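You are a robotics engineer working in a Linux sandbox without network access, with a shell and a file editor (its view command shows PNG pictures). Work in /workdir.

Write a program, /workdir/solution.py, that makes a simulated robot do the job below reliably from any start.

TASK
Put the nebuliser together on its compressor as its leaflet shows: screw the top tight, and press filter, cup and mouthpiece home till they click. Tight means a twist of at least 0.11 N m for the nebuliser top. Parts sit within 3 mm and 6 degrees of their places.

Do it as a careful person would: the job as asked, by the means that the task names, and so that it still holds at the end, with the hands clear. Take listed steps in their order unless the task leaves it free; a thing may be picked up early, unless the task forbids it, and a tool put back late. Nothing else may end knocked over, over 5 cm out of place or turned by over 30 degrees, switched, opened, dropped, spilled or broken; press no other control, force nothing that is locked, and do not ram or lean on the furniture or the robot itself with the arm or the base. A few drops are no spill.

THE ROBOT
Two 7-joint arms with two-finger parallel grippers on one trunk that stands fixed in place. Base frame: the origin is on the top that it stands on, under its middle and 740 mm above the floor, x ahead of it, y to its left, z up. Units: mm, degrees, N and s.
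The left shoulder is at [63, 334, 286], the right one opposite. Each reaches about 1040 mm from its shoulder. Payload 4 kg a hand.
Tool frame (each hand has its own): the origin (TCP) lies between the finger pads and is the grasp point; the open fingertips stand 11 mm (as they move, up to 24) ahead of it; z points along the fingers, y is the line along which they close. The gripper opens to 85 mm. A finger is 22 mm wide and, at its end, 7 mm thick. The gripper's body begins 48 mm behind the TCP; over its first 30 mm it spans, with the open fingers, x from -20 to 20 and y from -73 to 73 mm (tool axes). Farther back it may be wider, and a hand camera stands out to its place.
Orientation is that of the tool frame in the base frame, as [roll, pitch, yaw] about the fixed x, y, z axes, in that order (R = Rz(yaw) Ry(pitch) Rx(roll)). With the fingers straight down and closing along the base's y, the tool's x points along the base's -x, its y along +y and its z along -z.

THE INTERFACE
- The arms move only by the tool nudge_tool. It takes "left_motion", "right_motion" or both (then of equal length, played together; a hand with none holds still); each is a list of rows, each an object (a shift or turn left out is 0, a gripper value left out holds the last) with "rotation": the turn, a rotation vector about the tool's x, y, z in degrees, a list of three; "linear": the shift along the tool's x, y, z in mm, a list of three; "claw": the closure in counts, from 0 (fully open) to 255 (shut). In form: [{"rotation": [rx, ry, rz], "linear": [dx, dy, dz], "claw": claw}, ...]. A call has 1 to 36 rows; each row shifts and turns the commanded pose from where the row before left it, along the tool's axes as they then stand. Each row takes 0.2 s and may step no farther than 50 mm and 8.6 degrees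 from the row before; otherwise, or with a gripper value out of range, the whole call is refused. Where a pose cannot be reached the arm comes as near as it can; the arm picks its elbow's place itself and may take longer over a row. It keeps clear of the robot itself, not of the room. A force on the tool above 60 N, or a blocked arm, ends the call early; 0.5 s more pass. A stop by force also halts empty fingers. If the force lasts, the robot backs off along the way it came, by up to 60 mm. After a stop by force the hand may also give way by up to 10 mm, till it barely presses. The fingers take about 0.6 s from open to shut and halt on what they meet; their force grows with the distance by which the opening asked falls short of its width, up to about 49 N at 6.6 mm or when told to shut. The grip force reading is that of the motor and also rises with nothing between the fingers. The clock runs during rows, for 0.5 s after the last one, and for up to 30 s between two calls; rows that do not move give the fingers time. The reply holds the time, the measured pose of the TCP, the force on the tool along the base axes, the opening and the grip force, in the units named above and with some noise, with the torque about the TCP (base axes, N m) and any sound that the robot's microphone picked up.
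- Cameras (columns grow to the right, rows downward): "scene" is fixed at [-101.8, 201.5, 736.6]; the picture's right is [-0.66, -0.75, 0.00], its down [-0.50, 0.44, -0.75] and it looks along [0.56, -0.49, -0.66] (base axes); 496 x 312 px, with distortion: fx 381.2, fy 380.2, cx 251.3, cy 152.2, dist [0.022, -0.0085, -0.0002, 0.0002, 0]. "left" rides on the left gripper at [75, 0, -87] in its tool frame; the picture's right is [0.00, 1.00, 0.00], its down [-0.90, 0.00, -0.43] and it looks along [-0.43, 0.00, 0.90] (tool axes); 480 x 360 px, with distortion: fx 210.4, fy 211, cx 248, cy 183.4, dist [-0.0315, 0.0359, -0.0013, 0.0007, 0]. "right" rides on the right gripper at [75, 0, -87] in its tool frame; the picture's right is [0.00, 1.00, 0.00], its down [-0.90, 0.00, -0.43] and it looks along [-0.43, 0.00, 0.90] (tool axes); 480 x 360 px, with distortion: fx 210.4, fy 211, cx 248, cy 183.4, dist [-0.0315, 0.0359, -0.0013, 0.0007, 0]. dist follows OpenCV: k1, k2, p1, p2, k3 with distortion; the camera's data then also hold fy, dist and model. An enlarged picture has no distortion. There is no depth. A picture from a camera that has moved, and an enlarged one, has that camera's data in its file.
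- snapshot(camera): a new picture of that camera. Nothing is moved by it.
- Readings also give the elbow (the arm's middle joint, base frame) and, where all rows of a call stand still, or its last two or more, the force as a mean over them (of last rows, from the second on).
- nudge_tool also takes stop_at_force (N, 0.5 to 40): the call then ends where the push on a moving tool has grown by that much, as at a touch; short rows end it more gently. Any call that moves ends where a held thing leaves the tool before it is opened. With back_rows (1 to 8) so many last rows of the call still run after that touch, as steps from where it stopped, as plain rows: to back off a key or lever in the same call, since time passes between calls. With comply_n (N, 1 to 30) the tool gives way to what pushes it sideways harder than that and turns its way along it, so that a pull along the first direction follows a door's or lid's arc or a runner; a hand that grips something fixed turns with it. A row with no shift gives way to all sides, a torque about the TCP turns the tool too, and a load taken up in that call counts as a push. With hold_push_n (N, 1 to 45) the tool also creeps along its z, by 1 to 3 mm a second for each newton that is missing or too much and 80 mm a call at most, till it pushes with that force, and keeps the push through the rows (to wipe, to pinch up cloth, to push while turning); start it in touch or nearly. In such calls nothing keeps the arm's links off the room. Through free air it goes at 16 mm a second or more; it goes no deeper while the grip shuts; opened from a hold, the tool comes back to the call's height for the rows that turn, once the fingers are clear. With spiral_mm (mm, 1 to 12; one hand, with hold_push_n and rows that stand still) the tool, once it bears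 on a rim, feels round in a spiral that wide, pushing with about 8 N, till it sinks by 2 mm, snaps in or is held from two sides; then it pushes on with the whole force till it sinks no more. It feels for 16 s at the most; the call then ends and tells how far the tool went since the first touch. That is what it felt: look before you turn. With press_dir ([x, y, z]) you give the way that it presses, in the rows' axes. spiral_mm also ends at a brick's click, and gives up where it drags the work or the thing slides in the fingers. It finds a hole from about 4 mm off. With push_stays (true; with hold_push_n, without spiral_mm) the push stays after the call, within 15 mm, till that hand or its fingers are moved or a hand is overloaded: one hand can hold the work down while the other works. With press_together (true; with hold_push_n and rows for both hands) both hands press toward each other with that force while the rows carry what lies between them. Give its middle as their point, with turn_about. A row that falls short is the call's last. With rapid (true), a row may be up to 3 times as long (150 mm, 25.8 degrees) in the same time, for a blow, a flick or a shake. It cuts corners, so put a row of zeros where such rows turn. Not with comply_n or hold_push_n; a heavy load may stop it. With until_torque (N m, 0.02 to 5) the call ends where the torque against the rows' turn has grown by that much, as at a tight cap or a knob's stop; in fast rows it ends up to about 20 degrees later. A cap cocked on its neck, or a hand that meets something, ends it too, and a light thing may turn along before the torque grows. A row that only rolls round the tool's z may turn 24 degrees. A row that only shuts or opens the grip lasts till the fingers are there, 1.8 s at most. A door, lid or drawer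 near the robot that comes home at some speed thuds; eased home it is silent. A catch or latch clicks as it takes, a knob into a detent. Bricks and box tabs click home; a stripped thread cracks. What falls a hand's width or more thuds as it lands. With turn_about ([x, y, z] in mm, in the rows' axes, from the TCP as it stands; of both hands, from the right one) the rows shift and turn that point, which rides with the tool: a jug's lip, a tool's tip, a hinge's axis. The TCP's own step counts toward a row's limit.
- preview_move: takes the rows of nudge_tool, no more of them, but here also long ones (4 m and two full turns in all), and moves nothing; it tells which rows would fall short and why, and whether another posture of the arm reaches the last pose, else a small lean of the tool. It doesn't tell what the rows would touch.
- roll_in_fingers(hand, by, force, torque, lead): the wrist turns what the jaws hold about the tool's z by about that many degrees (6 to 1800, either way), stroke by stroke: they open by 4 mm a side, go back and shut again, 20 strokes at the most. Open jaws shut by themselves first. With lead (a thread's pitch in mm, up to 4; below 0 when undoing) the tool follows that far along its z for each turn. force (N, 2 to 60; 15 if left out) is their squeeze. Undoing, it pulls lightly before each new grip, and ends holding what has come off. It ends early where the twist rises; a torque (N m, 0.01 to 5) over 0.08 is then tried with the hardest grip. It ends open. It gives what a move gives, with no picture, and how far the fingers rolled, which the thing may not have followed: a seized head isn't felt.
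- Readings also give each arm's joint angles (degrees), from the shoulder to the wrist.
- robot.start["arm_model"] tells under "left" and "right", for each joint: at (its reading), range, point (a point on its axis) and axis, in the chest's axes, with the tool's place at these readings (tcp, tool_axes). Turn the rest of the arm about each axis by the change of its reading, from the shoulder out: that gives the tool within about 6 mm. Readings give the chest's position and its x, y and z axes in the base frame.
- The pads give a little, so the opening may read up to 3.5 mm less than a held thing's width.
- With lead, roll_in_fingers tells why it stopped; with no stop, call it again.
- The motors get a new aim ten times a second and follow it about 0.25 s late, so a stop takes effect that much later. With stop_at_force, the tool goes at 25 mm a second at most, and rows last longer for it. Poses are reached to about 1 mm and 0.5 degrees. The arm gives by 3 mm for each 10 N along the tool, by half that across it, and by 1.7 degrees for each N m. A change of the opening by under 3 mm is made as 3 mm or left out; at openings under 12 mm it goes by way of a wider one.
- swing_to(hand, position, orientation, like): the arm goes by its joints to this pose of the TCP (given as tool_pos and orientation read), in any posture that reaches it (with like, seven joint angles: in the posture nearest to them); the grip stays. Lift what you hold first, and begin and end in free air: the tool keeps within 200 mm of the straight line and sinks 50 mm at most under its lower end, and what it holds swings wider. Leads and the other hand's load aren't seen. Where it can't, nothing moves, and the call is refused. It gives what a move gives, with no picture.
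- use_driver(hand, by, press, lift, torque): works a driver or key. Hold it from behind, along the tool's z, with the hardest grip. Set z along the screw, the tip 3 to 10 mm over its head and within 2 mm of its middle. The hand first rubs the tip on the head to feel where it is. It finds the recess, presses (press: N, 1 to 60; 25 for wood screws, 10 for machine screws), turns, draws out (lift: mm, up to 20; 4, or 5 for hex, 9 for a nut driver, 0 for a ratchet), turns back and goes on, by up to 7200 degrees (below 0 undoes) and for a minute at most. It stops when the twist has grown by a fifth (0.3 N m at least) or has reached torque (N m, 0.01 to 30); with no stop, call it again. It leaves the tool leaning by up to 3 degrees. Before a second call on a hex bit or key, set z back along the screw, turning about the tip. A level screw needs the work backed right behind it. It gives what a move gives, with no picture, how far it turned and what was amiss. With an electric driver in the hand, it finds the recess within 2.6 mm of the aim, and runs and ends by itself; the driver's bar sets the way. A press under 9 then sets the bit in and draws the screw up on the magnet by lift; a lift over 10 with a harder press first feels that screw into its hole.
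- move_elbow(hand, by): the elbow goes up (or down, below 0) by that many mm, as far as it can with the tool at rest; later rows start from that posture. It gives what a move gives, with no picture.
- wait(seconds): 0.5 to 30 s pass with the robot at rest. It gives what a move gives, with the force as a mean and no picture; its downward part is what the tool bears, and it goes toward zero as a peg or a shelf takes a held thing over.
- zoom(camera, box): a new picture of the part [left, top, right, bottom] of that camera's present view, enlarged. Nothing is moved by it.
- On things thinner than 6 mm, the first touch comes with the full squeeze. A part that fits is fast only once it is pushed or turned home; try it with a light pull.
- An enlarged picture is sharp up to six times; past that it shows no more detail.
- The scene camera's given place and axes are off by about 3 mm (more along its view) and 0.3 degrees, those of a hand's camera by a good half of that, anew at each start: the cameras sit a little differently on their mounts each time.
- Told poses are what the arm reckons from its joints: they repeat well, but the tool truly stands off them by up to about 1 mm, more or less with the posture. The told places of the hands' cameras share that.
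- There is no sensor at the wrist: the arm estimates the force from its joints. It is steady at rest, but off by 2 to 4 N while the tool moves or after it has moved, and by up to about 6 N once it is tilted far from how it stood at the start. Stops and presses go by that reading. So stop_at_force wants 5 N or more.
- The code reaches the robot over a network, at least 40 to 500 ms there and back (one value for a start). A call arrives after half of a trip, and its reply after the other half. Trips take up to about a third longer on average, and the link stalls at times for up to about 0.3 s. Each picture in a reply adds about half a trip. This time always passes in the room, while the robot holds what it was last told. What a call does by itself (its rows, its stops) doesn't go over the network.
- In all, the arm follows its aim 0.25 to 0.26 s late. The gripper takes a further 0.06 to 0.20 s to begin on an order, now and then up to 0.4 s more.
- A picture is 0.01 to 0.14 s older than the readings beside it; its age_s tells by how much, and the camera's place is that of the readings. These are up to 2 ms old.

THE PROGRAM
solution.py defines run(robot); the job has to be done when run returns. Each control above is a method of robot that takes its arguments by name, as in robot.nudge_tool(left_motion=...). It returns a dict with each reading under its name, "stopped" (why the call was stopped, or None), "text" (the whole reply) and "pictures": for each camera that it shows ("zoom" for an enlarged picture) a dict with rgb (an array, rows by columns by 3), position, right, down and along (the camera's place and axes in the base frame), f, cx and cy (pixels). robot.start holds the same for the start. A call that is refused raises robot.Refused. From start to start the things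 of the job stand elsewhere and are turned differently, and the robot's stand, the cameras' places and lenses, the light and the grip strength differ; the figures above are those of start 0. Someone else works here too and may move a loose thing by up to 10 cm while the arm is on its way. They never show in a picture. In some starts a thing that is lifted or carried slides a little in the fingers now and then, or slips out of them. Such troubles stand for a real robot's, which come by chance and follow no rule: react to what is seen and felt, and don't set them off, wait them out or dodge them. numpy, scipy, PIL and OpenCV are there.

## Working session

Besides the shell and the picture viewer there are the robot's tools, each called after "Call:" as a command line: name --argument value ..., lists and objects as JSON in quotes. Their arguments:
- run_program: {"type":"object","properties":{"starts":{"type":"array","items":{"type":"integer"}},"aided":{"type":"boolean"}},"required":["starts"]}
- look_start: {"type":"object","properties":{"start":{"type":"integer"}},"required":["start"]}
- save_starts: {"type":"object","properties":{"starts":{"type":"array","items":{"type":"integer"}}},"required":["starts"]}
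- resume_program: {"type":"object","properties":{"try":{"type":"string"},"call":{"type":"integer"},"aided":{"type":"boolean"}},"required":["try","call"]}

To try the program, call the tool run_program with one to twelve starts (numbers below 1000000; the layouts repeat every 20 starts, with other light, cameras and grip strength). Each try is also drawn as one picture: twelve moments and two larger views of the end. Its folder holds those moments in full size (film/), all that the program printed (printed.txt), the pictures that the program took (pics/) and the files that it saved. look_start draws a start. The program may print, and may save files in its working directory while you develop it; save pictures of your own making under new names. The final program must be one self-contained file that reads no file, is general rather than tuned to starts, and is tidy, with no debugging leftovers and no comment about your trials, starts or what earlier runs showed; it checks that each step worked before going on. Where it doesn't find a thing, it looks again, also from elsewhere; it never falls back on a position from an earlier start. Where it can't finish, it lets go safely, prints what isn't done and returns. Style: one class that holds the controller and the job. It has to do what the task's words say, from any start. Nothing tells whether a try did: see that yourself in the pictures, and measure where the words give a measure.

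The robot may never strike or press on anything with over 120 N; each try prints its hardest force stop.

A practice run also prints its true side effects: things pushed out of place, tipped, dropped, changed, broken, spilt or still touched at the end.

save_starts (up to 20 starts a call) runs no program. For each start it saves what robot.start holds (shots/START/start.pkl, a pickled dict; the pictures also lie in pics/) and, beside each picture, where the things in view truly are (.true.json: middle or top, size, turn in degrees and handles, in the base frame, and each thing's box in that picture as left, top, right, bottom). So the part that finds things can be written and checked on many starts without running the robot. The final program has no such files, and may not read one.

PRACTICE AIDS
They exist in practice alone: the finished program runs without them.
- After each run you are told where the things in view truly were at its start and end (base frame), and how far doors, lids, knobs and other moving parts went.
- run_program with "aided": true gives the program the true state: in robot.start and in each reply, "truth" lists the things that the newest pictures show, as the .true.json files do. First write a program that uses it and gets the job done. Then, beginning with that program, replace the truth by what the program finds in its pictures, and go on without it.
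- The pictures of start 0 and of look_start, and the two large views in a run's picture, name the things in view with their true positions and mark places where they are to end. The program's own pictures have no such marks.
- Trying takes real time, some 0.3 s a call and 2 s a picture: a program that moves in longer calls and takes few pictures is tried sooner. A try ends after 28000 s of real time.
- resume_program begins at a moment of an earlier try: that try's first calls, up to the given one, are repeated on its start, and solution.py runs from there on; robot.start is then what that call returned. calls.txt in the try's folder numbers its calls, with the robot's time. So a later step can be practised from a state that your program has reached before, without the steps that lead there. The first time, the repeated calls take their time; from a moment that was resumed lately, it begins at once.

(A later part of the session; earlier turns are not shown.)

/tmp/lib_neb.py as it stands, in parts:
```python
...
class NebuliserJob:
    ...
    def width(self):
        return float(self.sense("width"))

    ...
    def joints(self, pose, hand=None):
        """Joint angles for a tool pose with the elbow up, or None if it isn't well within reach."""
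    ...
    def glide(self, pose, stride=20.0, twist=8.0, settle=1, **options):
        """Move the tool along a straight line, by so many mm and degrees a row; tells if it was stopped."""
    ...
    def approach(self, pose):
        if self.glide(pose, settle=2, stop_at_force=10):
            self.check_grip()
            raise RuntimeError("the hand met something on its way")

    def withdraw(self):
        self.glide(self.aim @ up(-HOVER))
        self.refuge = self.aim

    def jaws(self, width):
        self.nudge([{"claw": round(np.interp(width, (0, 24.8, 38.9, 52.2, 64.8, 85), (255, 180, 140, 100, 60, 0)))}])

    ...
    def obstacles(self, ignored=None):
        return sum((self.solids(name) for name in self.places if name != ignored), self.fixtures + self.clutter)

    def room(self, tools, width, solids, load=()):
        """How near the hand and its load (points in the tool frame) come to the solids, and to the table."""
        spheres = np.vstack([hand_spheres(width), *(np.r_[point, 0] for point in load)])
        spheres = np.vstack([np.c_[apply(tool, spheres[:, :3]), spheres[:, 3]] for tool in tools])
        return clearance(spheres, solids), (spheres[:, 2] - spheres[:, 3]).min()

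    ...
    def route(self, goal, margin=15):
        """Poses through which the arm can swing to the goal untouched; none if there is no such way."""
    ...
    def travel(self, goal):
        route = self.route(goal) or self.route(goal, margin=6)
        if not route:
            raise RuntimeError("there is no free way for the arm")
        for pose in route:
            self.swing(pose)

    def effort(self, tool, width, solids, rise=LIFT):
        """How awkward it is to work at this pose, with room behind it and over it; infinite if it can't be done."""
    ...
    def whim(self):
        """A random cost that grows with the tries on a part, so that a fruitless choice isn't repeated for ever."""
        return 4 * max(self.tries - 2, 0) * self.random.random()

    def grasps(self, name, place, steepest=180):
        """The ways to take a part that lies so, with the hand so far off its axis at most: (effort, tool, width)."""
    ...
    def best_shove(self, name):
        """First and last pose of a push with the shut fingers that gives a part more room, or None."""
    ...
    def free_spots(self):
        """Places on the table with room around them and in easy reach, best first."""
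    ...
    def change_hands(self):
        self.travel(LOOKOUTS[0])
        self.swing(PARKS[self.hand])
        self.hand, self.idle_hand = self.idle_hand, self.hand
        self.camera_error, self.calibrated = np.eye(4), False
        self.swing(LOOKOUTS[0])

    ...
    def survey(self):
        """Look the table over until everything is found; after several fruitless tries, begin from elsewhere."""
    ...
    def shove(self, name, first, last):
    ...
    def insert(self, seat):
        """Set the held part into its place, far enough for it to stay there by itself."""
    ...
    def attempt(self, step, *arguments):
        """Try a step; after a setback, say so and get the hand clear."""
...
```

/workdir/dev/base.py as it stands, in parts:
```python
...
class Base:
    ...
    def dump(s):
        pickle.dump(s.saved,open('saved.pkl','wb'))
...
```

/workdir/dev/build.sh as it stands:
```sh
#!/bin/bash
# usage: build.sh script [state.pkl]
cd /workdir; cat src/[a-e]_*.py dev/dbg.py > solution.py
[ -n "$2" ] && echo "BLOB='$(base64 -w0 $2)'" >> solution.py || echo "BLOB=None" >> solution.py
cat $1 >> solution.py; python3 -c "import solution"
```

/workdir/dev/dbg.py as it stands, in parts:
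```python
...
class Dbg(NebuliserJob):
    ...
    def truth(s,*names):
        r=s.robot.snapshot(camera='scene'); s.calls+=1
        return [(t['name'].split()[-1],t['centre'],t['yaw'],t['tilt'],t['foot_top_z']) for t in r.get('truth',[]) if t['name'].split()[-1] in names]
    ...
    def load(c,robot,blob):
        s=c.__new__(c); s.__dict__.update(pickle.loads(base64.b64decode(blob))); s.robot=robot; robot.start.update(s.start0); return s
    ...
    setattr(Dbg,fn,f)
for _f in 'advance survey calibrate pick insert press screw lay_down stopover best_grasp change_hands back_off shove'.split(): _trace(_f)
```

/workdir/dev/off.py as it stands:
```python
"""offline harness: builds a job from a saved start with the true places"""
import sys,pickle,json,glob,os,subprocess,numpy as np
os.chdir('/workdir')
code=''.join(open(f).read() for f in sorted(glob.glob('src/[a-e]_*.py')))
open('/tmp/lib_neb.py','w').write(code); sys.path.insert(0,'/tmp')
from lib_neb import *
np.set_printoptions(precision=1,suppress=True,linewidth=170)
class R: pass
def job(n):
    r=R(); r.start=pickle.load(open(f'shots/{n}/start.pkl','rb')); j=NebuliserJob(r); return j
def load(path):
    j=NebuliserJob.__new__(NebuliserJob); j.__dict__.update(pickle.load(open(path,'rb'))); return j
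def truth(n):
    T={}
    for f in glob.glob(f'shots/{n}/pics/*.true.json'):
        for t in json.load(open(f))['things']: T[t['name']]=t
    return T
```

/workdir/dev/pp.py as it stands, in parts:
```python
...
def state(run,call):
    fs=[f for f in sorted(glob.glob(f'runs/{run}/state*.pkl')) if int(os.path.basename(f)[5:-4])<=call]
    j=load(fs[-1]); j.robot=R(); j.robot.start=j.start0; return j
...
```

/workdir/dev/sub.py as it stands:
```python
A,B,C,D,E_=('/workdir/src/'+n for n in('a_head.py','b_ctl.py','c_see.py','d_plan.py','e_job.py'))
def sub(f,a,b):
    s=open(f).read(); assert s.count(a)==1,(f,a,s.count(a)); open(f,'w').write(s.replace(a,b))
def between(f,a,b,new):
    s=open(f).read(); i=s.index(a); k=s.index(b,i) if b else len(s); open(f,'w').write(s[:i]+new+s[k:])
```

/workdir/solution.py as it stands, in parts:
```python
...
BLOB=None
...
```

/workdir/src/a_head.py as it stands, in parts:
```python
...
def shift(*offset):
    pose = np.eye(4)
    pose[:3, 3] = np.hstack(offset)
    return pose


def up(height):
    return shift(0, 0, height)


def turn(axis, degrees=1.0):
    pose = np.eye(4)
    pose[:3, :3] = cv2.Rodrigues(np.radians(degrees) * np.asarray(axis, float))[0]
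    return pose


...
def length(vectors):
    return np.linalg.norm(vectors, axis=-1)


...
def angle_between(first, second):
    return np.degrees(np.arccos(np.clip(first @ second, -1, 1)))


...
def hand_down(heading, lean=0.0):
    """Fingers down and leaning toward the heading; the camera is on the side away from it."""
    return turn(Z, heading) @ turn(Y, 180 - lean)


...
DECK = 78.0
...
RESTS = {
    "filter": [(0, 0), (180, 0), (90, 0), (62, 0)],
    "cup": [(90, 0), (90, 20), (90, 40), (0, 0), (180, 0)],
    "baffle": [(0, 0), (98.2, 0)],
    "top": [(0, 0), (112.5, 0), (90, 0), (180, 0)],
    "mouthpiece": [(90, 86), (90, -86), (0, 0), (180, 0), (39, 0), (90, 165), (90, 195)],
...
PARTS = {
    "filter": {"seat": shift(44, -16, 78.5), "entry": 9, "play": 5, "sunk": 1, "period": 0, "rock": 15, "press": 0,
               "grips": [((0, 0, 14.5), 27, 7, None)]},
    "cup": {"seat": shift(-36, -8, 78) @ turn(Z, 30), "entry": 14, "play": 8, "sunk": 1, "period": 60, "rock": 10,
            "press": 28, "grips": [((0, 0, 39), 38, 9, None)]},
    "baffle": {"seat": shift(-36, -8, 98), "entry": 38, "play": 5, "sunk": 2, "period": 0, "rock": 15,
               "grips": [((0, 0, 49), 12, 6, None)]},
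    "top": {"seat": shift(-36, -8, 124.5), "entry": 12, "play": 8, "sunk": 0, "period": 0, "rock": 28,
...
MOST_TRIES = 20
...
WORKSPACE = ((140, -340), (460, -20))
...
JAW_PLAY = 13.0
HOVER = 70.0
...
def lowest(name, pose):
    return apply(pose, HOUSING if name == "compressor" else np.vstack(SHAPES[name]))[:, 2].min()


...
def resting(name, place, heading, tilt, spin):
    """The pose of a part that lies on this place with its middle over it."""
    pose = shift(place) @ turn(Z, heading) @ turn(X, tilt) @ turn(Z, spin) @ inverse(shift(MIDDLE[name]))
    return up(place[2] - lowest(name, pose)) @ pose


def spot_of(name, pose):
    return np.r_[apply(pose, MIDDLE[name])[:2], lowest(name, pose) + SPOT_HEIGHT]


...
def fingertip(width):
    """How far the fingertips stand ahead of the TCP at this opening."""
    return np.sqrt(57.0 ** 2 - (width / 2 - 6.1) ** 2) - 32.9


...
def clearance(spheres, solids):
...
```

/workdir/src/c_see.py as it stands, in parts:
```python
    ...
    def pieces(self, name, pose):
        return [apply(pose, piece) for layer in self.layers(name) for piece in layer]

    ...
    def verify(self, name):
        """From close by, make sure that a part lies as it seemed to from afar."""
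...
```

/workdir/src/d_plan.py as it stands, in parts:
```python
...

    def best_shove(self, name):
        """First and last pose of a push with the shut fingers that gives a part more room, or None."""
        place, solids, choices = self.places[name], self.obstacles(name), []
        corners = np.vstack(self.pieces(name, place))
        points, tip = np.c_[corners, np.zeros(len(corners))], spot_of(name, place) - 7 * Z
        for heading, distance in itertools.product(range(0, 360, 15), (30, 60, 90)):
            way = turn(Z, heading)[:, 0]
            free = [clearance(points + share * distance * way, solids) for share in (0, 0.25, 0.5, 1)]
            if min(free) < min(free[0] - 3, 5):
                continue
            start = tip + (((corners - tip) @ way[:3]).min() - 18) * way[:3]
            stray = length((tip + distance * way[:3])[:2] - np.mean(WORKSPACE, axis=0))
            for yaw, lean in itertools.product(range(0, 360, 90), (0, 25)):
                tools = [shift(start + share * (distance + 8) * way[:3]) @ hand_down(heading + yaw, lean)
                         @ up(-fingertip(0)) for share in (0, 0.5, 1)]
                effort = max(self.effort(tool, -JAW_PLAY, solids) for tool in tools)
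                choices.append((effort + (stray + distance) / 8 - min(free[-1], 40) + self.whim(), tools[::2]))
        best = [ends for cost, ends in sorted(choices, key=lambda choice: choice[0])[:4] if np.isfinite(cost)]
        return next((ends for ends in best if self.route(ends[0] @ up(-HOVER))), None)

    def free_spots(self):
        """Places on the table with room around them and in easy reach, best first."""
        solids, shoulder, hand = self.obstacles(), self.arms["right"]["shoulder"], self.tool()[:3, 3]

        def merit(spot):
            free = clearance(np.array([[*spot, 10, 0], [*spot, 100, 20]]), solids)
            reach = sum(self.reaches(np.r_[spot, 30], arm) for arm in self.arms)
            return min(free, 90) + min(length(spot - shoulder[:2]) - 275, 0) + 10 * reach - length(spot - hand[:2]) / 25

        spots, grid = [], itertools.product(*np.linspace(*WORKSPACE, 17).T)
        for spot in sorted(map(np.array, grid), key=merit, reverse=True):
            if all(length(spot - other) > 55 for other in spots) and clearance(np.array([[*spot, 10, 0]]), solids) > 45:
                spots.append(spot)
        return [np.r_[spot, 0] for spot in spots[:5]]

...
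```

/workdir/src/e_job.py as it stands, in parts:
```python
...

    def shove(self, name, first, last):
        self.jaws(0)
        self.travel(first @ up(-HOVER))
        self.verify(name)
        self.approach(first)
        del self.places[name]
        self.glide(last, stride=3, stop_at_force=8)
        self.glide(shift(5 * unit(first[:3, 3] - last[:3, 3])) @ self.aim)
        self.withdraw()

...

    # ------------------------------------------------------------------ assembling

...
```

```bash
cd /workdir && cat > dev/r_shove.py <<'EOF'
def run(robot):
    s=Dbg.load(robot,BLOB); s.stumped=True
    name='cup'
    while name not in s.done and s.tries < MOST_TRIES:
        s.attempt(s.advance, name)
        s.tries += 1
    print(s.done, s.tries)
EOF
dev/build.sh dev/r_shove.py runs/032_start68/state321.pkl; sed -n 318,326p runs/032_start68/calls.txt
```

```text
318 465.2 s swing_to
319 469.1 s swing_to
320 471.7 s swing_to
321 474.3 s swing_to
322 476.7 s swing_to
323 476.9 s zoom
324 477.1 s zoom
325 477.5 s zoom
326 477.8 s zoom
```

Call:
resume_program --try "032_start68" --call 321 --aided true

```text
start 68: the program ran to its end; ended at 1267 s after 390 calls; force stops 0; side effects: none; picture: runs/033_start68/film.png
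truly, at the start (base frame, mm): nebuliser compressor middle [413.0, -72.0, 46.0], turned 111.0 degrees; green baffle middle [192.0, 3.0, 28.0], turned 91.0 degrees; yellow air filter middle [290.0, -77.0, 11.0], turned 82.0 degrees; medicine cup middle [243.0, -206.0, 19.0], turned -61.0 degrees; nebuliser top middle [364.0, -302.0, 23.0], turned 52.0 degrees; white mouthpiece middle [138.0, -78.0, 13.0], turned 167.0 degrees; nebuliser leaflet middle [623.0, -189.0, 133.0], turned -90.0 degrees; yellow pot lid middle [400.0, 107.0, 6.0], turned -65.0 degrees; teal pot lid middle [469.0, 183.0, 6.0], turned -54.0 degrees; red pot lid middle [398.0, 182.0, 6.0], turned -76.0 degrees; blue pot lid middle [323.0, 108.0, 6.0], turned -87.0 degrees; purple pot lid middle [322.0, 181.0, 6.0], turned -98.0 degrees; orange pot lid middle [254.0, 109.0, 6.0], turned -109.0 degrees
truly, at the end (base frame, mm): nebuliser compressor middle [413.0, -72.0, 46.0], turned 111.0 degrees; green baffle middle [192.0, 3.0, 28.0], turned 91.0 degrees; yellow air filter middle [412.0, -25.0, 89.0], turned -30.0 degrees; medicine cup middle [499.0, -166.0, 19.0], turned -18.0 degrees; nebuliser top middle [364.0, -302.0, 23.0], turned 52.0 degrees; white mouthpiece middle [138.0, -78.0, 13.0], turned 167.0 degrees; nebuliser leaflet middle [623.0, -189.0, 133.0], turned -90.0 degrees; yellow pot lid middle [400.0, 107.0, 6.0], turned -65.0 degrees; blue pot lid middle [323.0, 108.0, 6.0], turned -87.0 degrees
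(hands changed)
(hands changed)
(hands changed)
(hands changed)
(hands changed)
(hands changed)
(hands changed)
(hands changed)
(hands changed)
(hands changed)
(hands changed)
(hands changed)
(hands changed)
['filter'] 20
```

```bash
cd /workdir && grep -n ">>\|!!\|MOVED" runs/033_start68/log.txt | grep -v "survey\|calibrate" | head -70; grep -n -A16 ">> shove" runs/033_start68/log.txt | cut -c1-190 | head -90
```

```text
1:[321 474s] >> advance cup
30:[351 517s] >> best_grasp cup
31:[351 517s] >> shove cup
39:[358 534s] >> advance cup
42:[360 538s] MOVED cup ([431.0, -182.0, 19.0], 354) [457.0, -175.0, 19.0] 90
47:[364 538s] >> best_grasp cup
48:[364 538s] >> change_hands
55:[370 559s] >> advance cup
75:[390 596s] >> best_grasp cup
76:[390 596s] >> change_hands
83:[396 617s] >> advance cup
99:[412 645s] >> best_grasp cup
100:[412 645s] >> shove cup
108:[419 661s] >> advance cup
111:[421 665s] MOVED cup ([457.0, -175.0, 19.0], 415) [476.0, -171.0, 19.0] 90
126:[436 675s] >> best_grasp cup
127:[436 675s] >> change_hands
134:[442 695s] >> advance cup
153:[461 728s] >> best_grasp cup
154:[461 728s] >> change_hands
161:[467 749s] >> advance cup
178:[484 777s] >> best_grasp cup
179:[484 777s] >> change_hands
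186:[490 797s] >> advance cup
200:[503 827s] >> best_grasp cup
201:[503 827s] >> change_hands
208:[509 848s] >> advance cup
230:[531 882s] >> best_grasp cup
231:[531 882s] >> shove cup
240:[539 900s] >> advance cup
244:[542 909s] MOVED cup ([476.0, -171.0, 19.0], 535) [499.0, -166.0, 19.0] 90
247:[544 909s] >> best_grasp cup
248:[544 909s] >> change_hands
255:[550 930s] >> advance cup
275:[570 972s] >> best_grasp cup
276:[570 972s] >> change_hands
283:[576 993s] >> advance cup
301:[594 1021s] >> best_grasp cup
302:[594 1021s] >> change_hands
309:[600 1041s] >> advance cup
340:[632 1087s] >> best_grasp cup
341:[632 1087s] >> change_hands
348:[638 1109s] >> advance cup
366:[656 1140s] >> best_grasp cup
367:[656 1140s] >> change_hands
374:[662 1160s] >> advance cup
395:[683 1198s] >> best_grasp cup
396:[683 1198s] >> change_hands
403:[689 1219s] >> advance cup
419:[705 1247s] >> best_grasp cup
420:[705 1247s] >> change_hands
31:[351 517s] >> shove cup
32-[352 520s] nudge  [396.3, -84.0, 289.7] [-180.0, -0.2, 36.3] F [-0.4, -1.4, -2.0] Tz -0.13 w 0.0 35.9 
33-[353 523s] swing  [379.1, -223.1, 93.3] [179.9, 25.3, -90.3] F [1.6, -0.6, 0.9] Tz 0.42 w 0.0 35.7 
34-[354 523s]   FIT conf cup q0.85 [1.9 1.9 0. ] [ 0.  -0.2  0.1] err [-0.5 -0.2 -0.1] tilt 90/90
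35-[355 528s] nudge stop  [379.6, -193.6, 30.6] [179.9, 25.2, -90.1] F [-0.1, -1.2, -0.2] Tz 0.19 w 0.0 36.2 
36-[356 531s] nudge stop  [416.9, -193.8, 30.3] [179.9, 25.2, -90.1] F [-0.3, -1.5, 0.6] Tz 0.24 w 0.0 35.6 
37-[357 532s] nudge  [412.6, -193.4, 30.3] [-180.0, 25.2, -90.1] F [0.9, -1.4, 0.4] Tz 0.35 w 0.0 36.6 
38-[358 534s] nudge  [412.6, -223.1, 94.2] [-180.0, 25.2, -90.1] F [-0.1, -1.5, -1.2] Tz -0.04 w 0.0 36.0 
39-[358 534s] >> advance cup
40-[358 534s] >> survey
41-[359 538s] swing  [289.7, -360.2, 289.8] [-179.9, 0.0, 0.0] F [1.5, -0.4, 0.4] Tz 0.16 w 0.0 36.0 
42-[360 538s] MOVED cup ([431.0, -182.0, 19.0], 354) [457.0, -175.0, 19.0] 90
43-[361 538s]   FIT conf baff q0.97 [ 2.1  1.8 -0.3] [-0.  0. -0.] err [0.3 0.7 0. ] tilt 0/0
44-[362 538s]   FIT conf mout q0.81 [2.4 1.3 0.6] [ 0.  0. -0.] err [ 0.  -0.1  0.5] tilt 90/90
45-[363 538s]   FIT conf top q0.90 [ 1.8  2.2 -0.5] [-0. -0. -0.] err [-0.3 -0.3 -0.5] tilt 0/0
46-[364 538s]   ID cup q0.85 [ 457.2 -174.1   19. ] tilt 90
47-[364 538s] >> best_grasp cup
--
100:[412 645s] >> shove cup
101-[413 648s] nudge  [396.9, -83.6, 290.1] [179.9, -0.1, 36.0] F [-1.6, -2.1, -0.9] Tz 0.06 w 0.0 36.1 
102-[414 651s] swing  [415.7, -224.6, 93.4] [179.8, 25.2, -75.3] F [0.3, -1.6, -1.4] Tz 0.34 w 0.0 36.2 
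103-[415 651s]   FIT conf cup q0.90 [ 2.8 -0.9  0. ] [-0.   0.2  0.8] err [-0.1 -0.1  0.1] tilt 90/90
104-[416 655s] nudge stop  [408.4, -196.0, 30.3] [179.9, 25.1, -75.2] F [-0.4, -2.0, 0.7] Tz 0.35 w 0.0 36.4 
105-[417 659s] nudge stop  [444.7, -186.5, 30.5] [179.9, 25.1, -75.2] F [-1.9, -2.3, -0.8] Tz 0.09 w 0.0 36.2 
106-[418 660s] nudge  [440.5, -187.8, 30.7] [179.9, 25.1, -75.2] F [-0.2, -1.7, -1.3] Tz -0.01 w 0.0 36.3 
107-[419 661s] nudge  [448.5, -216.8, 94.3] [-180.0, 25.1, -75.2] F [-0.1, -1.8, -0.7] Tz -0.07 w 0.0 36.2 
108-[419 661s] >> advance cup
109-[419 661s] >> survey
110-[420 665s] swing  [170.0, -130.1, 260.0] [180.0, -0.3, 60.0] F [1.0, -1.1, 0.5] Tz 0.06 w 0.0 36.2 
111-[421 665s] MOVED cup ([457.0, -175.0, 19.0], 415) [476.0, -171.0, 19.0] 90
112-[422 665s]   FIT conf baff q0.97 [-1.   0.6 -0.9] [-0. -0.  0.] err [0.8 0.3 0. ] tilt 0/0
113-[423 665s]   FIT conf mout q0.93 [-0.8  1.1 -0.3] [ 0.4  0.  -0. ] err [ 0.6 -0.6  0.5] tilt 90/90
114-[424 665s]   FIT conf top q0.91 [ 3.7 -1.9 -0.3] [0. 0. 0.] err [ 0.7 -1.5 -0.5] tilt 0/0
115-[425 665s]   ID cup q0.41 [ 476.1 -170.8   19. ] tilt 90
116-[426 665s]   ID cup q0.46 [ 476.6 -190.3   19. ] tilt 90
--
231:[531 882s] >> shove cup
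232-[532 884s] nudge  [395.7, -87.2, 290.0] [179.8, -0.1, 35.7] F [0.4, -0.7, 0.8] Tz 0.19 w 0.0 35.9 
233-[533 887s] swing  [427.7, -129.2, 190.9] [180.0, 0.3, 70.3] F [-0.1, -1.2, 2.2] Tz 0.49 w 0.0 35.9 
234-[534 890s] swing  [430.7, -184.9, 102.4] [-179.8, 0.1, 105.0] F [-0.4, -1.3, 2.9] Tz 0.51 w 0.0 36.0 
235-[535 890s]   FIT conf cup q0.92 [0.8 3.2 0.2] [0.1 0.1 0.3] err [-0.8  0.2  0.1] tilt 89/90
236-[536 894s] nudge stop  [431.1, -184.4, 32.4] [-179.7, 0.1, 104.9] F [-1.5, -1.2, 1.7] Tz 0.39 w 0.0 36.1 
237-[537 897s] nudge stop  [466.9, -174.9, 32.9] [-179.7, 0.1, 104.9] F [-1.7, -1.1, 0.5] Tz 0.17 w 0.0 35.8 
238-[538 898s] nudge  [462.5, -175.9, 32.8] [-179.8, 0.1, 104.9] F [-0.4, -1.4, 1.2] Tz 0.06 w 0.0 36.2 
239-[539 900s] nudge  [462.7, -176.0, 103.2] [-180.0, 0.1, 104.9] F [-1.0, -1.0, -0.3] Tz 0.33 w 0.0 35.9 
240-[539 900s] >> advance cup
241-[539 900s] >> survey
242-[540 904s] swing  [455.4, -269.7, 211.1] [179.6, -0.1, 22.5] F [0.3, -0.7, 0.2] Tz 0.24 w 0.0 35.9 
243-[541 909s] swing  [399.8, -349.9, 310.5] [-179.9, -0.1, -59.9] F [-0.9, -1.4, 0.4] Tz 0.08 w 0.0 36.6 
244-[542 909s] MOVED cup ([476.0, -171.0, 19.0], 535) [499.0, -166.0, 19.0] 90
245-[543 909s]   FIT conf top q0.86 [ 1.   3.7 -0.1] [-0. -0. -0.] err [-0.3  0.3 -0.5] tilt 0/0
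246-[544 909s]   ID cup q0.93 [ 499.5 -165.2   19. ] tilt 91
247-[544 909s] >> best_grasp cup
```

View /workdir/runs/033_start68/film.png

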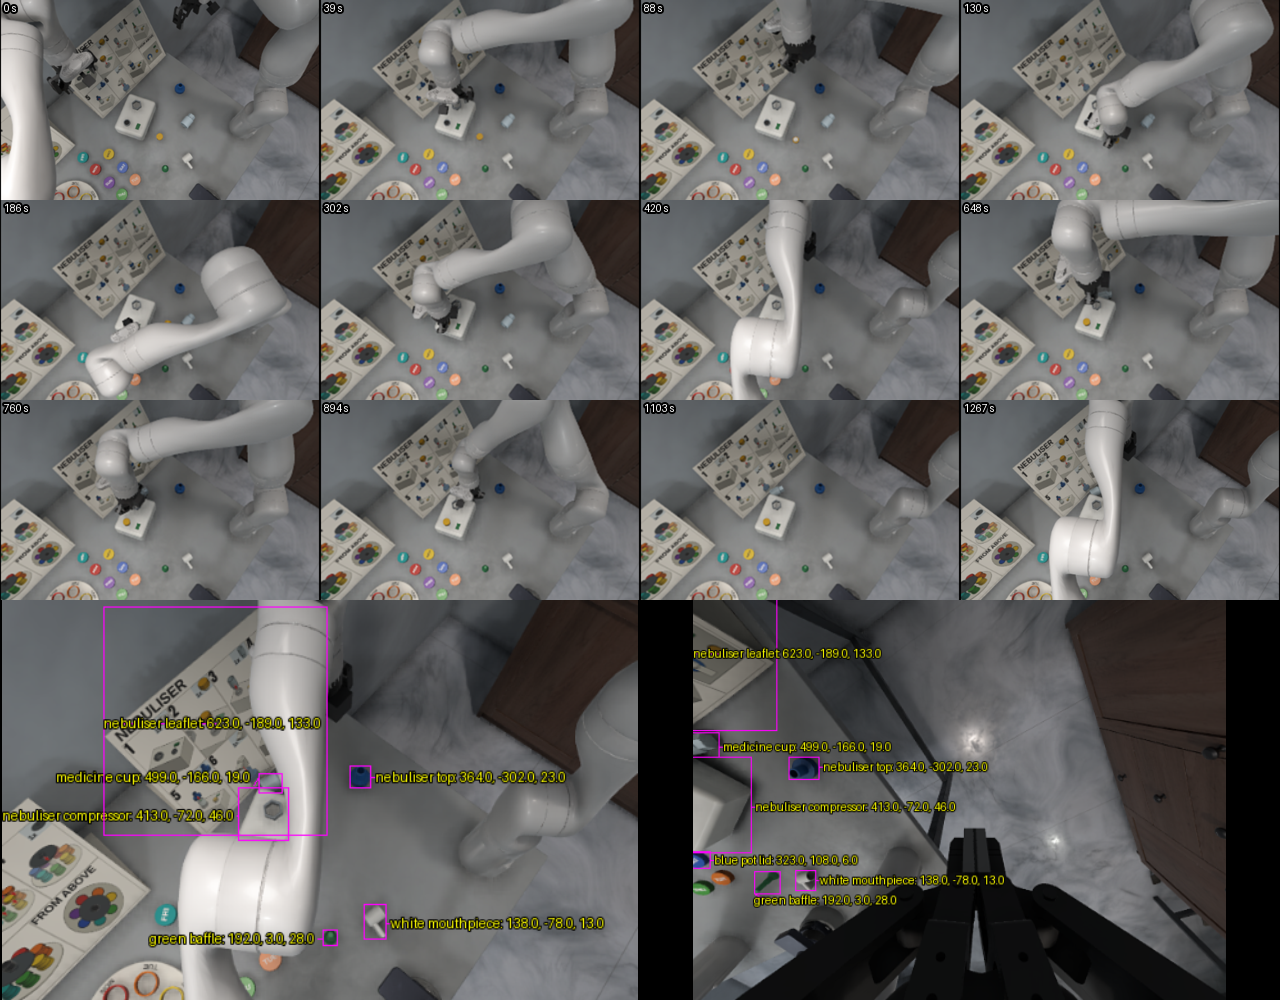

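```bash
cd /workdir/dev && cat pp.py; cat > x9.py <<'EOF'
from pp import *
import time
j=state('033_start68',358); j2=state('032_start68',357)
for j in (j2,):
    print(j.hand,j.tries,list(j.places)); j.hand='right'
    name='cup'; self=j
    place, solids, choices = self.places[name], self.obstacles(name), []
    corners = np.vstack(self.pieces(name, place))
    points, tip = np.c_[corners, np.zeros(len(corners))], spot_of(name, place) - 7 * Z
    print(tip, place[:3,2])
    for heading, distance in itertools.product(range(0, 360, 15), (30, 60, 90)):
        way = turn(Z, heading)[:, 0]
        free = [clearance(points + share * distance * way, solids) for share in (0, 0.25, 0.5, 1)]
        if min(free) < min(free[0] - 3, 5): continue
        start = tip + (((corners - tip) @ way[:3]).min() - 18) * way[:3]
        ef=[]
        for yaw, lean in itertools.product(range(0, 360, 90), (0, 25)):
            tools = [shift(start + share * (distance + 8) * way[:3]) @ hand_down(heading + yaw, lean) @ up(-fingertip(0)) for share in (0, 0.5, 1)]
            ef.append(max(self.effort(tool, -JAW_PLAY, solids) for tool in tools))
        t=time.time(); g=self.grasps(name,shift((distance)*way[:3])@place)
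        print(heading,distance,np.round(free),np.round(ef),len(g),round(time.time()-t,2), round(self.room([tools[0]],0,solids)[0]))
EOF
python3 x9.py
```

```text
"""helpers to replay a run's zoom pictures"""
import sys; sys.path.insert(0,'/workdir/dev')
from off import *
from PIL import Image
def zooms(run):
    calls=[l.split() for l in open(f'runs/{run}/calls.txt') if l[0].isdigit()]
    z=[int(c[0]) for c in calls if c[3].startswith('zoom')]
    fs=sorted(glob.glob(f'runs/{run}/pics/*zoom*.png'),key=lambda f:int(os.path.basename(f).split('_')[0]))
    assert len(fs)==len(z),(len(fs),len(z))
    return dict(zip(z,fs))
def state(run,call):
    fs=[f for f in sorted(glob.glob(f'runs/{run}/state*.pkl')) if int(os.path.basename(f)[5:-4])<=call]
    j=load(fs[-1]); j.robot=R(); j.robot.start=j.start0; return j
def pic(j,run,call):
    f=zooms(run)[call]; raw=json.load(open(f[:-4]+'.json')); raw['rgb']=np.array(Image.open(f).convert('RGB'))
    p=j.develop(raw); p['hand']=[]; p['load']=[]; return p
left 5 ['compressor', 'baffle', 'mouthpiece', 'top', 'cup']
[ 429.5 -183.5    8.9] [0.7 0.7 0. ]
0 30 [ 1.  4.  6. 12.] [inf inf inf 15. inf inf inf inf] 3 0.11 -25
0 60 [ 1.  6. 12.  5.] [inf inf inf 15. inf inf inf inf] 8 0.11 -25
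15 30 [1. 2. 3. 4.] [inf inf 13.  8. inf inf 13. inf] 2 0.11 -24
15 60 [1. 3. 4. 7.] [inf inf 13.  8. inf inf 13. inf] 3 0.11 -24
210 30 [1. 2. 3. 6.] [inf inf inf inf inf inf inf inf] 6 0.11 2
210 60 [ 1.  3.  6. 12.] [inf inf inf inf inf inf inf inf] 21 0.11 2
210 90 [ 1.  5.  8. 27.] [inf inf inf inf inf inf inf inf] 27 0.11 2
225 30 [ 1.  4.  7. 13.] [inf inf inf inf inf inf inf inf] 10 0.11 -11
225 60 [ 1.  7. 13. 26.] [inf inf inf inf inf inf inf inf] 21 0.11 -11
225 90 [ 1. 10. 19.  6.] [inf inf inf inf inf inf inf inf] 32 0.11 -11
240 30 [ 1.  6. 10. 20.] [inf inf inf inf inf inf inf inf] 17 0.12 -22
240 60 [ 1. 10. 20. 24.] [inf inf inf inf inf inf inf inf] 24 0.12 -22
255 30 [ 1.  7. 13. 25.] [inf inf inf inf inf inf inf inf] 17 0.11 -30
255 60 [ 1. 13. 25. 29.] [inf inf inf inf inf inf inf inf] 35 0.12 -30
255 90 [ 1. 19. 37.  3.] [inf inf inf inf inf inf inf inf] 31 0.12 -30
270 30 [ 1.  8. 15. 29.] [inf inf inf inf inf inf inf inf] 21 0.12 -42
270 60 [ 1. 15. 29. 38.] [inf inf inf inf inf inf inf inf] 36 0.12 -42
270 90 [ 1. 22. 43. 19.] [inf inf inf inf inf inf inf inf] 42 0.12 -42
285 30 [ 1.  8. 16. 31.] [inf inf inf inf inf inf inf inf] 21 0.12 -42
285 60 [ 1. 16. 31. 44.] [inf inf inf inf inf inf inf inf] 33 0.12 -42
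285 90 [ 1. 23. 46. 37.] [inf inf inf inf inf inf inf inf] 43 0.12 -42
300 30 [ 1.  8. 16. 31.] [inf inf inf inf inf inf inf inf] 22 0.12 -42
300 60 [ 1. 16. 31. 31.] [inf inf inf inf inf inf inf inf] 30 0.12 -42
300 90 [ 1. 23. 38. 18.] [inf inf inf inf inf inf inf inf] 37 0.12 -42
315 30 [ 1.  8. 15. 28.] [inf inf inf inf inf inf inf inf] 19 0.11 -42
315 60 [ 1. 15. 28. 21.] [inf inf inf inf inf inf inf inf] 30 0.12 -42
315 90 [ 1. 22. 30.  2.] [inf inf inf inf inf inf inf inf] 0 0.12 -42
330 30 [ 1.  7. 13. 24.] [inf inf inf inf inf inf inf inf] 17 0.11 -36
330 60 [ 1. 13. 24. 12.] [inf inf inf inf inf inf inf inf] 25 0.12 -36
345 30 [ 1.  5. 10. 19.] [inf inf inf inf inf inf inf inf] 12 0.12 -24
345 60 [ 1. 10. 19.  7.] [inf inf inf inf inf inf inf inf] 18 0.11 -24
```

```bash
cd /workdir/dev && cat > x10.py <<'EOF'
from pp import *
import time
for run,c in (('032_start68',357),('033_start68',370),('033_start68',396),('033_start68',442),('033_start68',467),('033_start68',550),('033_start68',576)):
    j=state(run,c)
    if 'cup' not in j.places: continue
    print(c,j.hand,j.tries,spot_of('cup',j.places['cup']),j.places['cup'][:3,2], j.tool()[:3,3], j.width())
    g=j.grasps('cup',j.places['cup'])
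    for e,tool,w in g[:8]:
        t=time.time(); r=j.route(tool@up(-HOVER)); r6=j.route(tool@up(-HOVER),6)
        print('  ',round(e),w,tool[:3,2].round(2),tool[:3,0].round(2),j.joints(tool).round(),len(r),len(r6),np.round(j.room([tool@up(-HOVER)],j.width(),j.obstacles())),round(time.time()-t,1))
EOF
python3 x10.py
```

```text
357 left 5 [ 429.5 -183.5   15.9] [0.7 0.7 0. ] [ 400.1 -199.9  319.2] 85.1
370 left 6 [ 457.2 -174.1   15.8] [ 0.5  0.8 -0. ] [ 400.3 -200.   319.9] 85.1
396 right 7 [ 457.2 -174.1   15.8] [ 0.5  0.8 -0. ] [ 399.9 -199.6  320.4] 0.0
442 left 9 [ 475.6 -171.4   16. ] [0.2 1.  0. ] [ 400.  -200.2  319.6] 85.1
467 right 10 [ 477.7 -171.8   18.4] [0.2 1.  0. ] [ 400.1 -199.9  319.7] 0.0
550 left 14 [ 499.5 -165.2   15.3] [ 0.3  1.  -0. ] [ 400.  -200.1  320.4] 85.1
576 right 15 [ 499.5 -165.2   15.3] [ 0.3  1.  -0. ] [ 399.6 -199.3  319.8] 0.0
```

```bash
cd /workdir/dev && cat off.py | head -30; cat > x11.py <<'EOF'
"""share of parts lying against something for which no grasp exists"""
from pp import *
import time,sys
rng=np.random.default_rng(1)
mode=sys.argv[1]
if 'g' in mode:
    PARTS['cup']['grips'].append(((0,0,7),28,8,None)); PARTS['baffle']['grips'].append(((0,0,22),15,6,None))
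runs=[os.path.basename(d) for d in sorted(glob.glob('runs/03[12]_start*'))]
from collections import Counter
tot,bad=Counter(),Counter(); cases=[]
for run in runs:
    j=state(run,50)
    if len(j.places)<5: continue
    j.held=None; base=dict(j.places)
    for name in PARTS:
        for k in range(3):
            j.places=dict(base); j.places.pop(name,None); solids=j.obstacles()
            while True:
                tilt,spin=RESTS[name][rng.integers(len(RESTS[name]))]
                p=np.r_[j.places['compressor'][:2,3]+rng.uniform(-170,170,2),0]
                pose=resting(name,p,rng.uniform(0,360),tilt,spin); c=np.vstack(j.pieces(name,pose))
                if 0<clearance(np.c_[c,np.zeros(len(c))],solids)<10: break
            j.places[name]=pose; n=[]
            for j.hand in('right','left'):
                n.append(len(j.grasps(name,pose)))
                if n[-1]: break
            tot[name]+=1
            if not sum(n): bad[name]+=1; cases.append((run,name,pose)); print(run,name,tilt,spin,p[:2].round(),'comp',round(clearance(np.c_[c,np.zeros(len(c))],j.solids('compressor'))),'fix',round(clearance(np.c_[c,np.zeros(len(c))],j.fixtures)))
print(tot,bad); pickle.dump(cases,open(f'/tmp/cases_{mode}.pkl','wb'))
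EOF
(python3 x11.py n | tail -1) & python3 x11.py g; wait
```

```text
"""offline harness: builds a job from a saved start with the true places"""
import sys,pickle,json,glob,os,subprocess,numpy as np
os.chdir('/workdir')
code=''.join(open(f).read() for f in sorted(glob.glob('src/[a-e]_*.py')))
open('/tmp/lib_neb.py','w').write(code); sys.path.insert(0,'/tmp')
from lib_neb import *
np.set_printoptions(precision=1,suppress=True,linewidth=170)
class R: pass
def job(n):
    r=R(); r.start=pickle.load(open(f'shots/{n}/start.pkl','rb')); j=NebuliserJob(r); return j
def load(path):
    j=NebuliserJob.__new__(NebuliserJob); j.__dict__.update(pickle.load(open(path,'rb'))); return j
def truth(n):
    T={}
    for f in glob.glob(f'shots/{n}/pics/*.true.json'):
        for t in json.load(open(f))['things']: T[t['name']]=t
    return T
Counter({'filter': 69, 'cup': 69, 'baffle': 69, 'top': 69, 'mouthpiece': 69}) Counter({'filter': 29, 'mouthpiece': 29, 'baffle': 20, 'top': 5, 'cup': 4})
031_start41 filter 90 0 [ 361. -110.] comp 0 fix 128
031_start41 filter 90 0 [419. -98.] comp 8 fix 77
031_start47 mouthpiece 90 86 [ 169. -219.] comp 21 fix 81
031_start51 filter 62 0 [ 316. -191.] comp 41 fix 172
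031_start51 top 90 0 [490.   8.] comp 6 fix 19
031_start51 top 112.5 0 [ 308. -125.] comp 4 fix 178
031_start51 mouthpiece 90 86 [ 341. -169.] comp 2 fix 136
031_start51 mouthpiece 90 -86 [ 499. -128.] comp 14 fix 3
031_start51 mouthpiece 0 0 [515. -27.] comp 3 fix 1
031_start52 filter 180 0 [273. -58.] comp 4 fix 112
031_start52 filter 62 0 [ 411. -230.] comp 67 fix 7
031_start52 baffle 98.2 0 [ 146. -296.] comp 73 fix 8
031_start54 filter 62 0 [ 365. -237.] comp 53 fix 118
031_start54 baffle 98.2 0 [ 284. -139.] comp 11 fix 171
031_start54 mouthpiece 180 0 [521.  39.] comp 89 fix 10
031_start56 filter 62 0 [ 501. -112.] comp 8 fix 14
031_start56 filter 62 0 [512. -78.] comp 38 fix 5
031_start56 baffle 98.2 0 [528.   9.] comp 92 fix 1
031_start56 baffle 98.2 0 [488. -50.] comp 26 fix 7
031_start56 top 90 0 [587.   4.] comp 133 fix 5
031_start56 mouthpiece 180 0 [ 342. -173.] comp 0 fix 145
031_start56 mouthpiece 90 165 [379. -28.] comp 15 fix 93
031_start57 filter 180 0 [ 181. -248.] comp 107 fix 81
031_start57 mouthpiece 39 0 [351.   7.] comp 1 fix 41
031_start57 mouthpiece 180 0 [ 400. -233.] comp 23 fix 6
031_start57 mouthpiece 39 0 [374.   6.] comp 7 fix 20
031_start58 filter 90 0 [ 465. -204.] comp 68 fix 2
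031_start58 filter 62 0 [ 255. -286.] comp 2 fix 133
031_start58 filter 90 0 [ 430. -256.] comp 8 fix 33
031_start58 mouthpiece 90 195 [ 316. -385.] comp 4 fix 123
031_start58 mouthpiece 39 0 [ 456. -229.] comp 41 fix 4
031_start59 filter 62 0 [521. -38.] comp 8 fix 4
031_start59 mouthpiece 180 0 [303.  56.] comp 35 fix 55
031_start59 mouthpiece 90 165 [ 504. -153.] comp 11 fix 6
031_start60 filter 62 0 [229.  12.] comp 16 fix 104
031_start60 filter 62 0 [ 323. -187.] comp 27 fix 110
031_start60 mouthpiece 180 0 [318.   3.] comp 14 fix 100
031_start72 filter 180 0 [350. -50.] comp 2 fix 43
031_start72 baffle 98.2 0 [ 209. -222.] comp 66 fix 110
031_start75 filter 62 0 [ 259. -184.] comp 3 fix 121
031_start75 top 90 0 [ 356. -182.] comp 1 fix 27
031_start75 mouthpiece 90 86 [ 204. -334.] comp 4 fix 64
031_start75 mouthpiece 90 165 [ 389. -195.] comp 14 fix 2
032_start62 baffle 0 0 [ 425. -121.] comp 0 fix 33
032_start62 mouthpiece 90 165 [ 265. -184.] comp 1 fix 172
032_start62 mouthpiece 90 165 [ 465. -115.] comp 25 fix 2
032_start62 mouthpiece 90 -86 [ 458. -117.] comp 8 fix 0
032_start63 filter 90 0 [ 282. -162.] comp 7 fix 169
032_start63 baffle 0 0 [ 294. -267.] comp 1 fix 149
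032_start63 baffle 98.2 0 [ 457. -255.] comp 2 fix 1
032_start63 mouthpiece 90 195 [ 456. -303.] comp 12 fix 4
032_start63 mouthpiece 90 195 [ 453. -361.] comp 62 fix 3
032_start64 filter 62 0 [308. -62.] comp 9 fix 159
032_start64 cup 90 40 [ 485. -195.] comp 1 fix 30
032_start64 baffle 0 0 [ 424. -189.] comp 2 fix 83
032_start64 mouthpiece 39 0 [ 317. -156.] comp 7 fix 173
032_start66 filter 62 0 [274.  -5.] comp 5 fix 119
032_start66 filter 62 0 [397. -28.] comp 2 fix 26
032_start66 baffle 98.2 0 [375.  -9.] comp 8 fix 33
032_start66 mouthpiece 90 -86 [ 411. -198.] comp 25 fix 3
032_start68 filter 0 0 [504. -94.] comp 4 fix 8
032_start68 filter 62 0 [391.  63.] comp 41 fix 25
032_start68 baffle 98.2 0 [478.  29.] comp 6 fix 15
032_start69 filter 180 0 [392.  10.] comp 6 fix 55
032_start69 filter 0 0 [499.  52.] comp 85 fix 5
032_start69 cup 0 0 [483.  44.] comp 61 fix 2
032_start69 top 112.5 0 [446.   0.] comp 6 fix 17
032_start69 mouthpiece 90 86 [425.  39.] comp 17 fix 2
032_start69 mouthpiece 90 165 [ 415. -192.] comp 4 fix 36
032_start70 filter 62 0 [ 510. -272.] comp 25 fix 3
032_start70 mouthpiece 90 86 [ 348. -142.] comp 6 fix 128
032_start72 filter 90 0 [ 196. -160.] comp 3 fix 150
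032_start72 mouthpiece 0 0 [98. 68.] comp 99 fix 9
032_start72 mouthpiece 0 0 [270.  72.] comp 53 fix 36
032_start77 filter 62 0 [413.  27.] comp 34 fix 0
032_start77 filter 90 0 [382.   9.] comp 12 fix 9
032_start77 cup 90 40 [367.  13.] comp 4 fix 8
Counter({'filter': 69, 'cup': 69, 'baffle': 69, 'top': 69, 'mouthpiece': 69}) Counter({'filter': 29, 'mouthpiece': 29, 'baffle': 11, 'top': 5, 'cup': 3})
```

```bash
cd /workdir/dev && cat > x12.py <<'EOF'
from pp import *
import time,sys
PARTS['cup']['grips'].append(((0,0,7),28,8,None)); PARTS['baffle']['grips'].append(((0,0,22),15,6,None))
cases=pickle.load(open('/tmp/cases_g.pkl','rb'))
mode=sys.argv[1]
def plan(self,name):
    place, solids = self.places[name], self.obstacles(name)
    corners = np.vstack(self.pieces(name, place))
    points, tip = np.c_[corners, np.zeros(len(corners))], spot_of(name, place) - 7 * Z
    for heading, distance in itertools.product(range(0, 360, 15), (30, 60, 90,120)):
        way = turn(Z, heading)[:, 0]
        free = [clearance(points + share * distance * way, solids) for share in (0, 0.25, 0.5, 1)]
        if min(free) < min(free[0] - 3, 5) or free[-1]<12: continue
        start = tip + (((corners - tip) @ way[:3]).min() - 18) * way[:3]
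        if mode=='top': start=np.r_[tip[:2],corners[:,2].max()]
        for yaw, lean in itertools.product(range(0, 360, 45), (0, 20,35)):
            tools = [shift(start + share * (distance + 8) * way[:3]) @ hand_down(heading + yaw, lean) @ up(-fingertip(0)) for share in (0, 0.5, 1)]
            if all(np.isfinite(self.effort(tool, -JAW_PLAY, solids)) for tool in tools):
                if len(self.grasps(name,shift((distance)*way[:3])@place))>=3: return True
                break
    return False
ok=0; from collections import Counter; bad=Counter()
for run,name,pose in cases:
    j=state(run,50); j.held=None; j.places[name]=pose
    r=False
    for j.hand in('right','left'):
        r=r or plan(j,name)
    ok+=r
    if not r: bad[name,round(angle_between(pose[:3,2],Z))]+=1
print(mode,ok,len(cases),bad)
EOF
python3 x12.py top & python3 x12.py side; wait
cat > x13.py <<'EOF'
from pp import *
j=state('032_start68',50); j.held=None
for name in PARTS:
    for t,s in RESTS[name]:
        j.places={'compressor':j.places['compressor']}; j.clutter=[]
        print(name,t,s,[len(j.grasps(name,resting(name,np.array([250,-230,0.]),h,t,s))) for h in range(0,360,45)])
EOF
python3 x13.py
```

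```text
top 59 77 Counter({('mouthpiece', 90): 3, ('filter', 62): 3, ('baffle', 98): 3, ('top', 90): 2, ('mouthpiece', 180): 2, ('filter', 180): 2, ('filter', 0): 2, ('mouthpiece', 0): 1})
side 21 77 Counter({('mouthpiece', 90): 12, ('filter', 62): 12, ('baffle', 98): 5, ('mouthpiece', 180): 4, ('top', 90): 3, ('mouthpiece', 0): 3, ('filter', 180): 3, ('mouthpiece', 39): 3, ('filter', 90): 3, ('baffle', 0): 3, ('cup', 90): 2, ('filter', 0): 2, ('cup', 0): 1})
filter 0 0 [74, 74, 74, 74, 74, 74, 74, 74]
filter 180 0 [74, 74, 74, 74, 74, 74, 74, 74]
filter 90 0 [47, 43, 34, 22, 47, 43, 35, 22]
filter 62 0 [22, 33, 31, 22, 36, 32, 22, 15]
cup 90 0 [47, 44, 35, 23, 46, 39, 35, 23]
cup 90 20 [47, 44, 35, 23, 46, 39, 35, 23]
cup 90 40 [47, 44, 35, 23, 46, 39, 35, 23]
cup 0 0 [86, 86, 86, 86, 86, 86, 86, 86]
cup 180 0 [74, 74, 74, 74, 74, 74, 74, 74]
baffle 0 0 [101, 101, 101, 101, 101, 101, 101, 101]
baffle 98.2 0 [9, 13, 20, 18, 19, 9, 7, 6]
top 0 0 [159, 159, 159, 159, 159, 159, 159, 159]
top 112.5 0 [76, 64, 46, 30, 48, 68, 59, 43]
top 90 0 [88, 80, 67, 39, 91, 80, 63, 40]
top 180 0 [159, 159, 159, 159, 159, 159, 159, 159]
mouthpiece 90 86 [18, 15, 16, 9, 10, 7, 12, 11]
mouthpiece 90 -86 [10, 6, 12, 9, 17, 15, 18, 9]
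mouthpiece 0 0 [25, 18, 18, 16, 22, 18, 18, 14]
mouthpiece 180 0 [21, 18, 17, 12, 24, 18, 16, 15]
mouthpiece 39 0 [16, 27, 15, 15, 27, 17, 13, 11]
mouthpiece 90 165 [12, 8, 13, 7, 12, 8, 14, 7]
mouthpiece 90 195 [12, 8, 13, 6, 12, 8, 13, 7]
```

```bash
cd /workdir && cat > /tmp/e2.py <<'EOF'
import sys; sys.path.insert(0,'/workdir/dev')
from sub import *
sub(A,'''"grips": [((0, 0, 49), 12, 6, None)]},''','''"grips": [((0, 0, 49), 12, 6, None), ((0, 0, 22), 15, 6, None)]},''')
between(D,'    def best_shove(','    def free_spots(','''    def best_drag(self, name):
        """How the shut fingertips, set on a part, can draw it into the open: (tool, shift) or None."""
        place, solids, choices = self.places[name], self.obstacles(name), []
        corners = np.vstack(self.pieces(name, place))
        points = np.c_[corners, np.zeros(len(corners))]
        crown = corners[corners[:, 2] > corners[:, 2].max() - 1].mean(0)
        tools = [shift(crown) @ hand_down(heading, lean) @ up(-fingertip(0))
                 for heading, lean in itertools.product(range(0, 360, 30), (0, 15, 30))]
        efforts = [self.effort(tool, -JAW_PLAY, solids) for tool in tools]
        starts = [(efforts[index], tools[index]) for index in np.argsort(efforts)[:6]]
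        for heading, distance in itertools.product(range(0, 360, 15), (30, 60, 90, 120)):
            way = distance * turn(Z, heading)[:3, 0]
            free = [clearance(points + np.r_[share * way, 0], solids) for share in np.linspace(0, 1, 5)]
            if min(free) > min(free[0] - 3, 5) and free[-1] > 12:
                gain = min(len(self.grasps(name, shift(way) @ place)), 20) + min(free[-1], 40) / 4
                rolling = abs(np.cross(place[:3, 2], way)[2]) * (PARTS[name]["period"] < 360)
                stray = length((crown + way)[:2] - np.mean(WORKSPACE, axis=0))
                cost = rolling / 4 + (distance + stray) / 20 - gain + self.whim()
                choices += [(cost + effort + sum(self.effort(shift(share * way) @ tool, -JAW_PLAY, solids) / 3
                                                 for share in (0.3, 0.6, 1)), tool, way) for effort, tool in starts]
        best = [choice[1:] for choice in sorted(choices, key=lambda choice: choice[0])[:6] if np.isfinite(choice[0])]
        return next(((tool, way) for tool, way in best if self.route(tool @ up(-HOVER))), None)

''')
between(E_,'    def shove(','    # ------------------------------------------------------------------ assembling','''    def drag(self, name, tool, way):
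        self.jaws(0)
        self.travel(tool @ up(-HOVER))
        seen = spot_of(name, self.places[name])
        tool = shift(spot_of(name, self.verify(name)) - seen) @ tool
        self.approach(up(5) @ tool)
        del self.places[name]
        self.glide(up(-2) @ tool, stride=2)
        self.glide(shift(way) @ self.aim, stride=4, stop_at_force=15)
        self.glide(up(8) @ self.aim, stride=3)
        self.withdraw()

    def get_at(self, name):
        """A part can't be grasped: try with the other hand, and failing that, draw it into the open."""
        drag = self.stumped and lowest(name, self.places[name]) < DECK / 2 and self.best_drag(name)
        self.stumped = True
        if drag:
            self.drag(name, *drag)
        else:
            self.change_hands()

''')
EOF
python3 /tmp/e2.py; sed -i 's/back_off shove/back_off drag/' dev/dbg.py
cat > dev/r_shove.py <<'EOF'
def run(robot):
    s=Dbg.load(robot,BLOB); s.stumped=True
    name='cup'
    while name not in s.done and s.tries < 10:
        s.attempt(s.advance, name)
        s.tries += 1
    print(s.done, s.tries)
    s.tries=0
    for name in ('baffle','top','mouthpiece'):
        s.survey(); t=time.process_time(); d=s.best_drag(name); print(name,round(time.process_time()-t,1),d and (d[0][:3,2],d[1]),s.truth(name))
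        if d: s.attempt(s.drag,name,*d); s.survey(); print('   ->',s.truth(name), name in s.places and spot_of(name,s.places[name]))
EOF
dev/build.sh dev/r_shove.py runs/032_start68/state321.pkl
```

```text
(no output)
```

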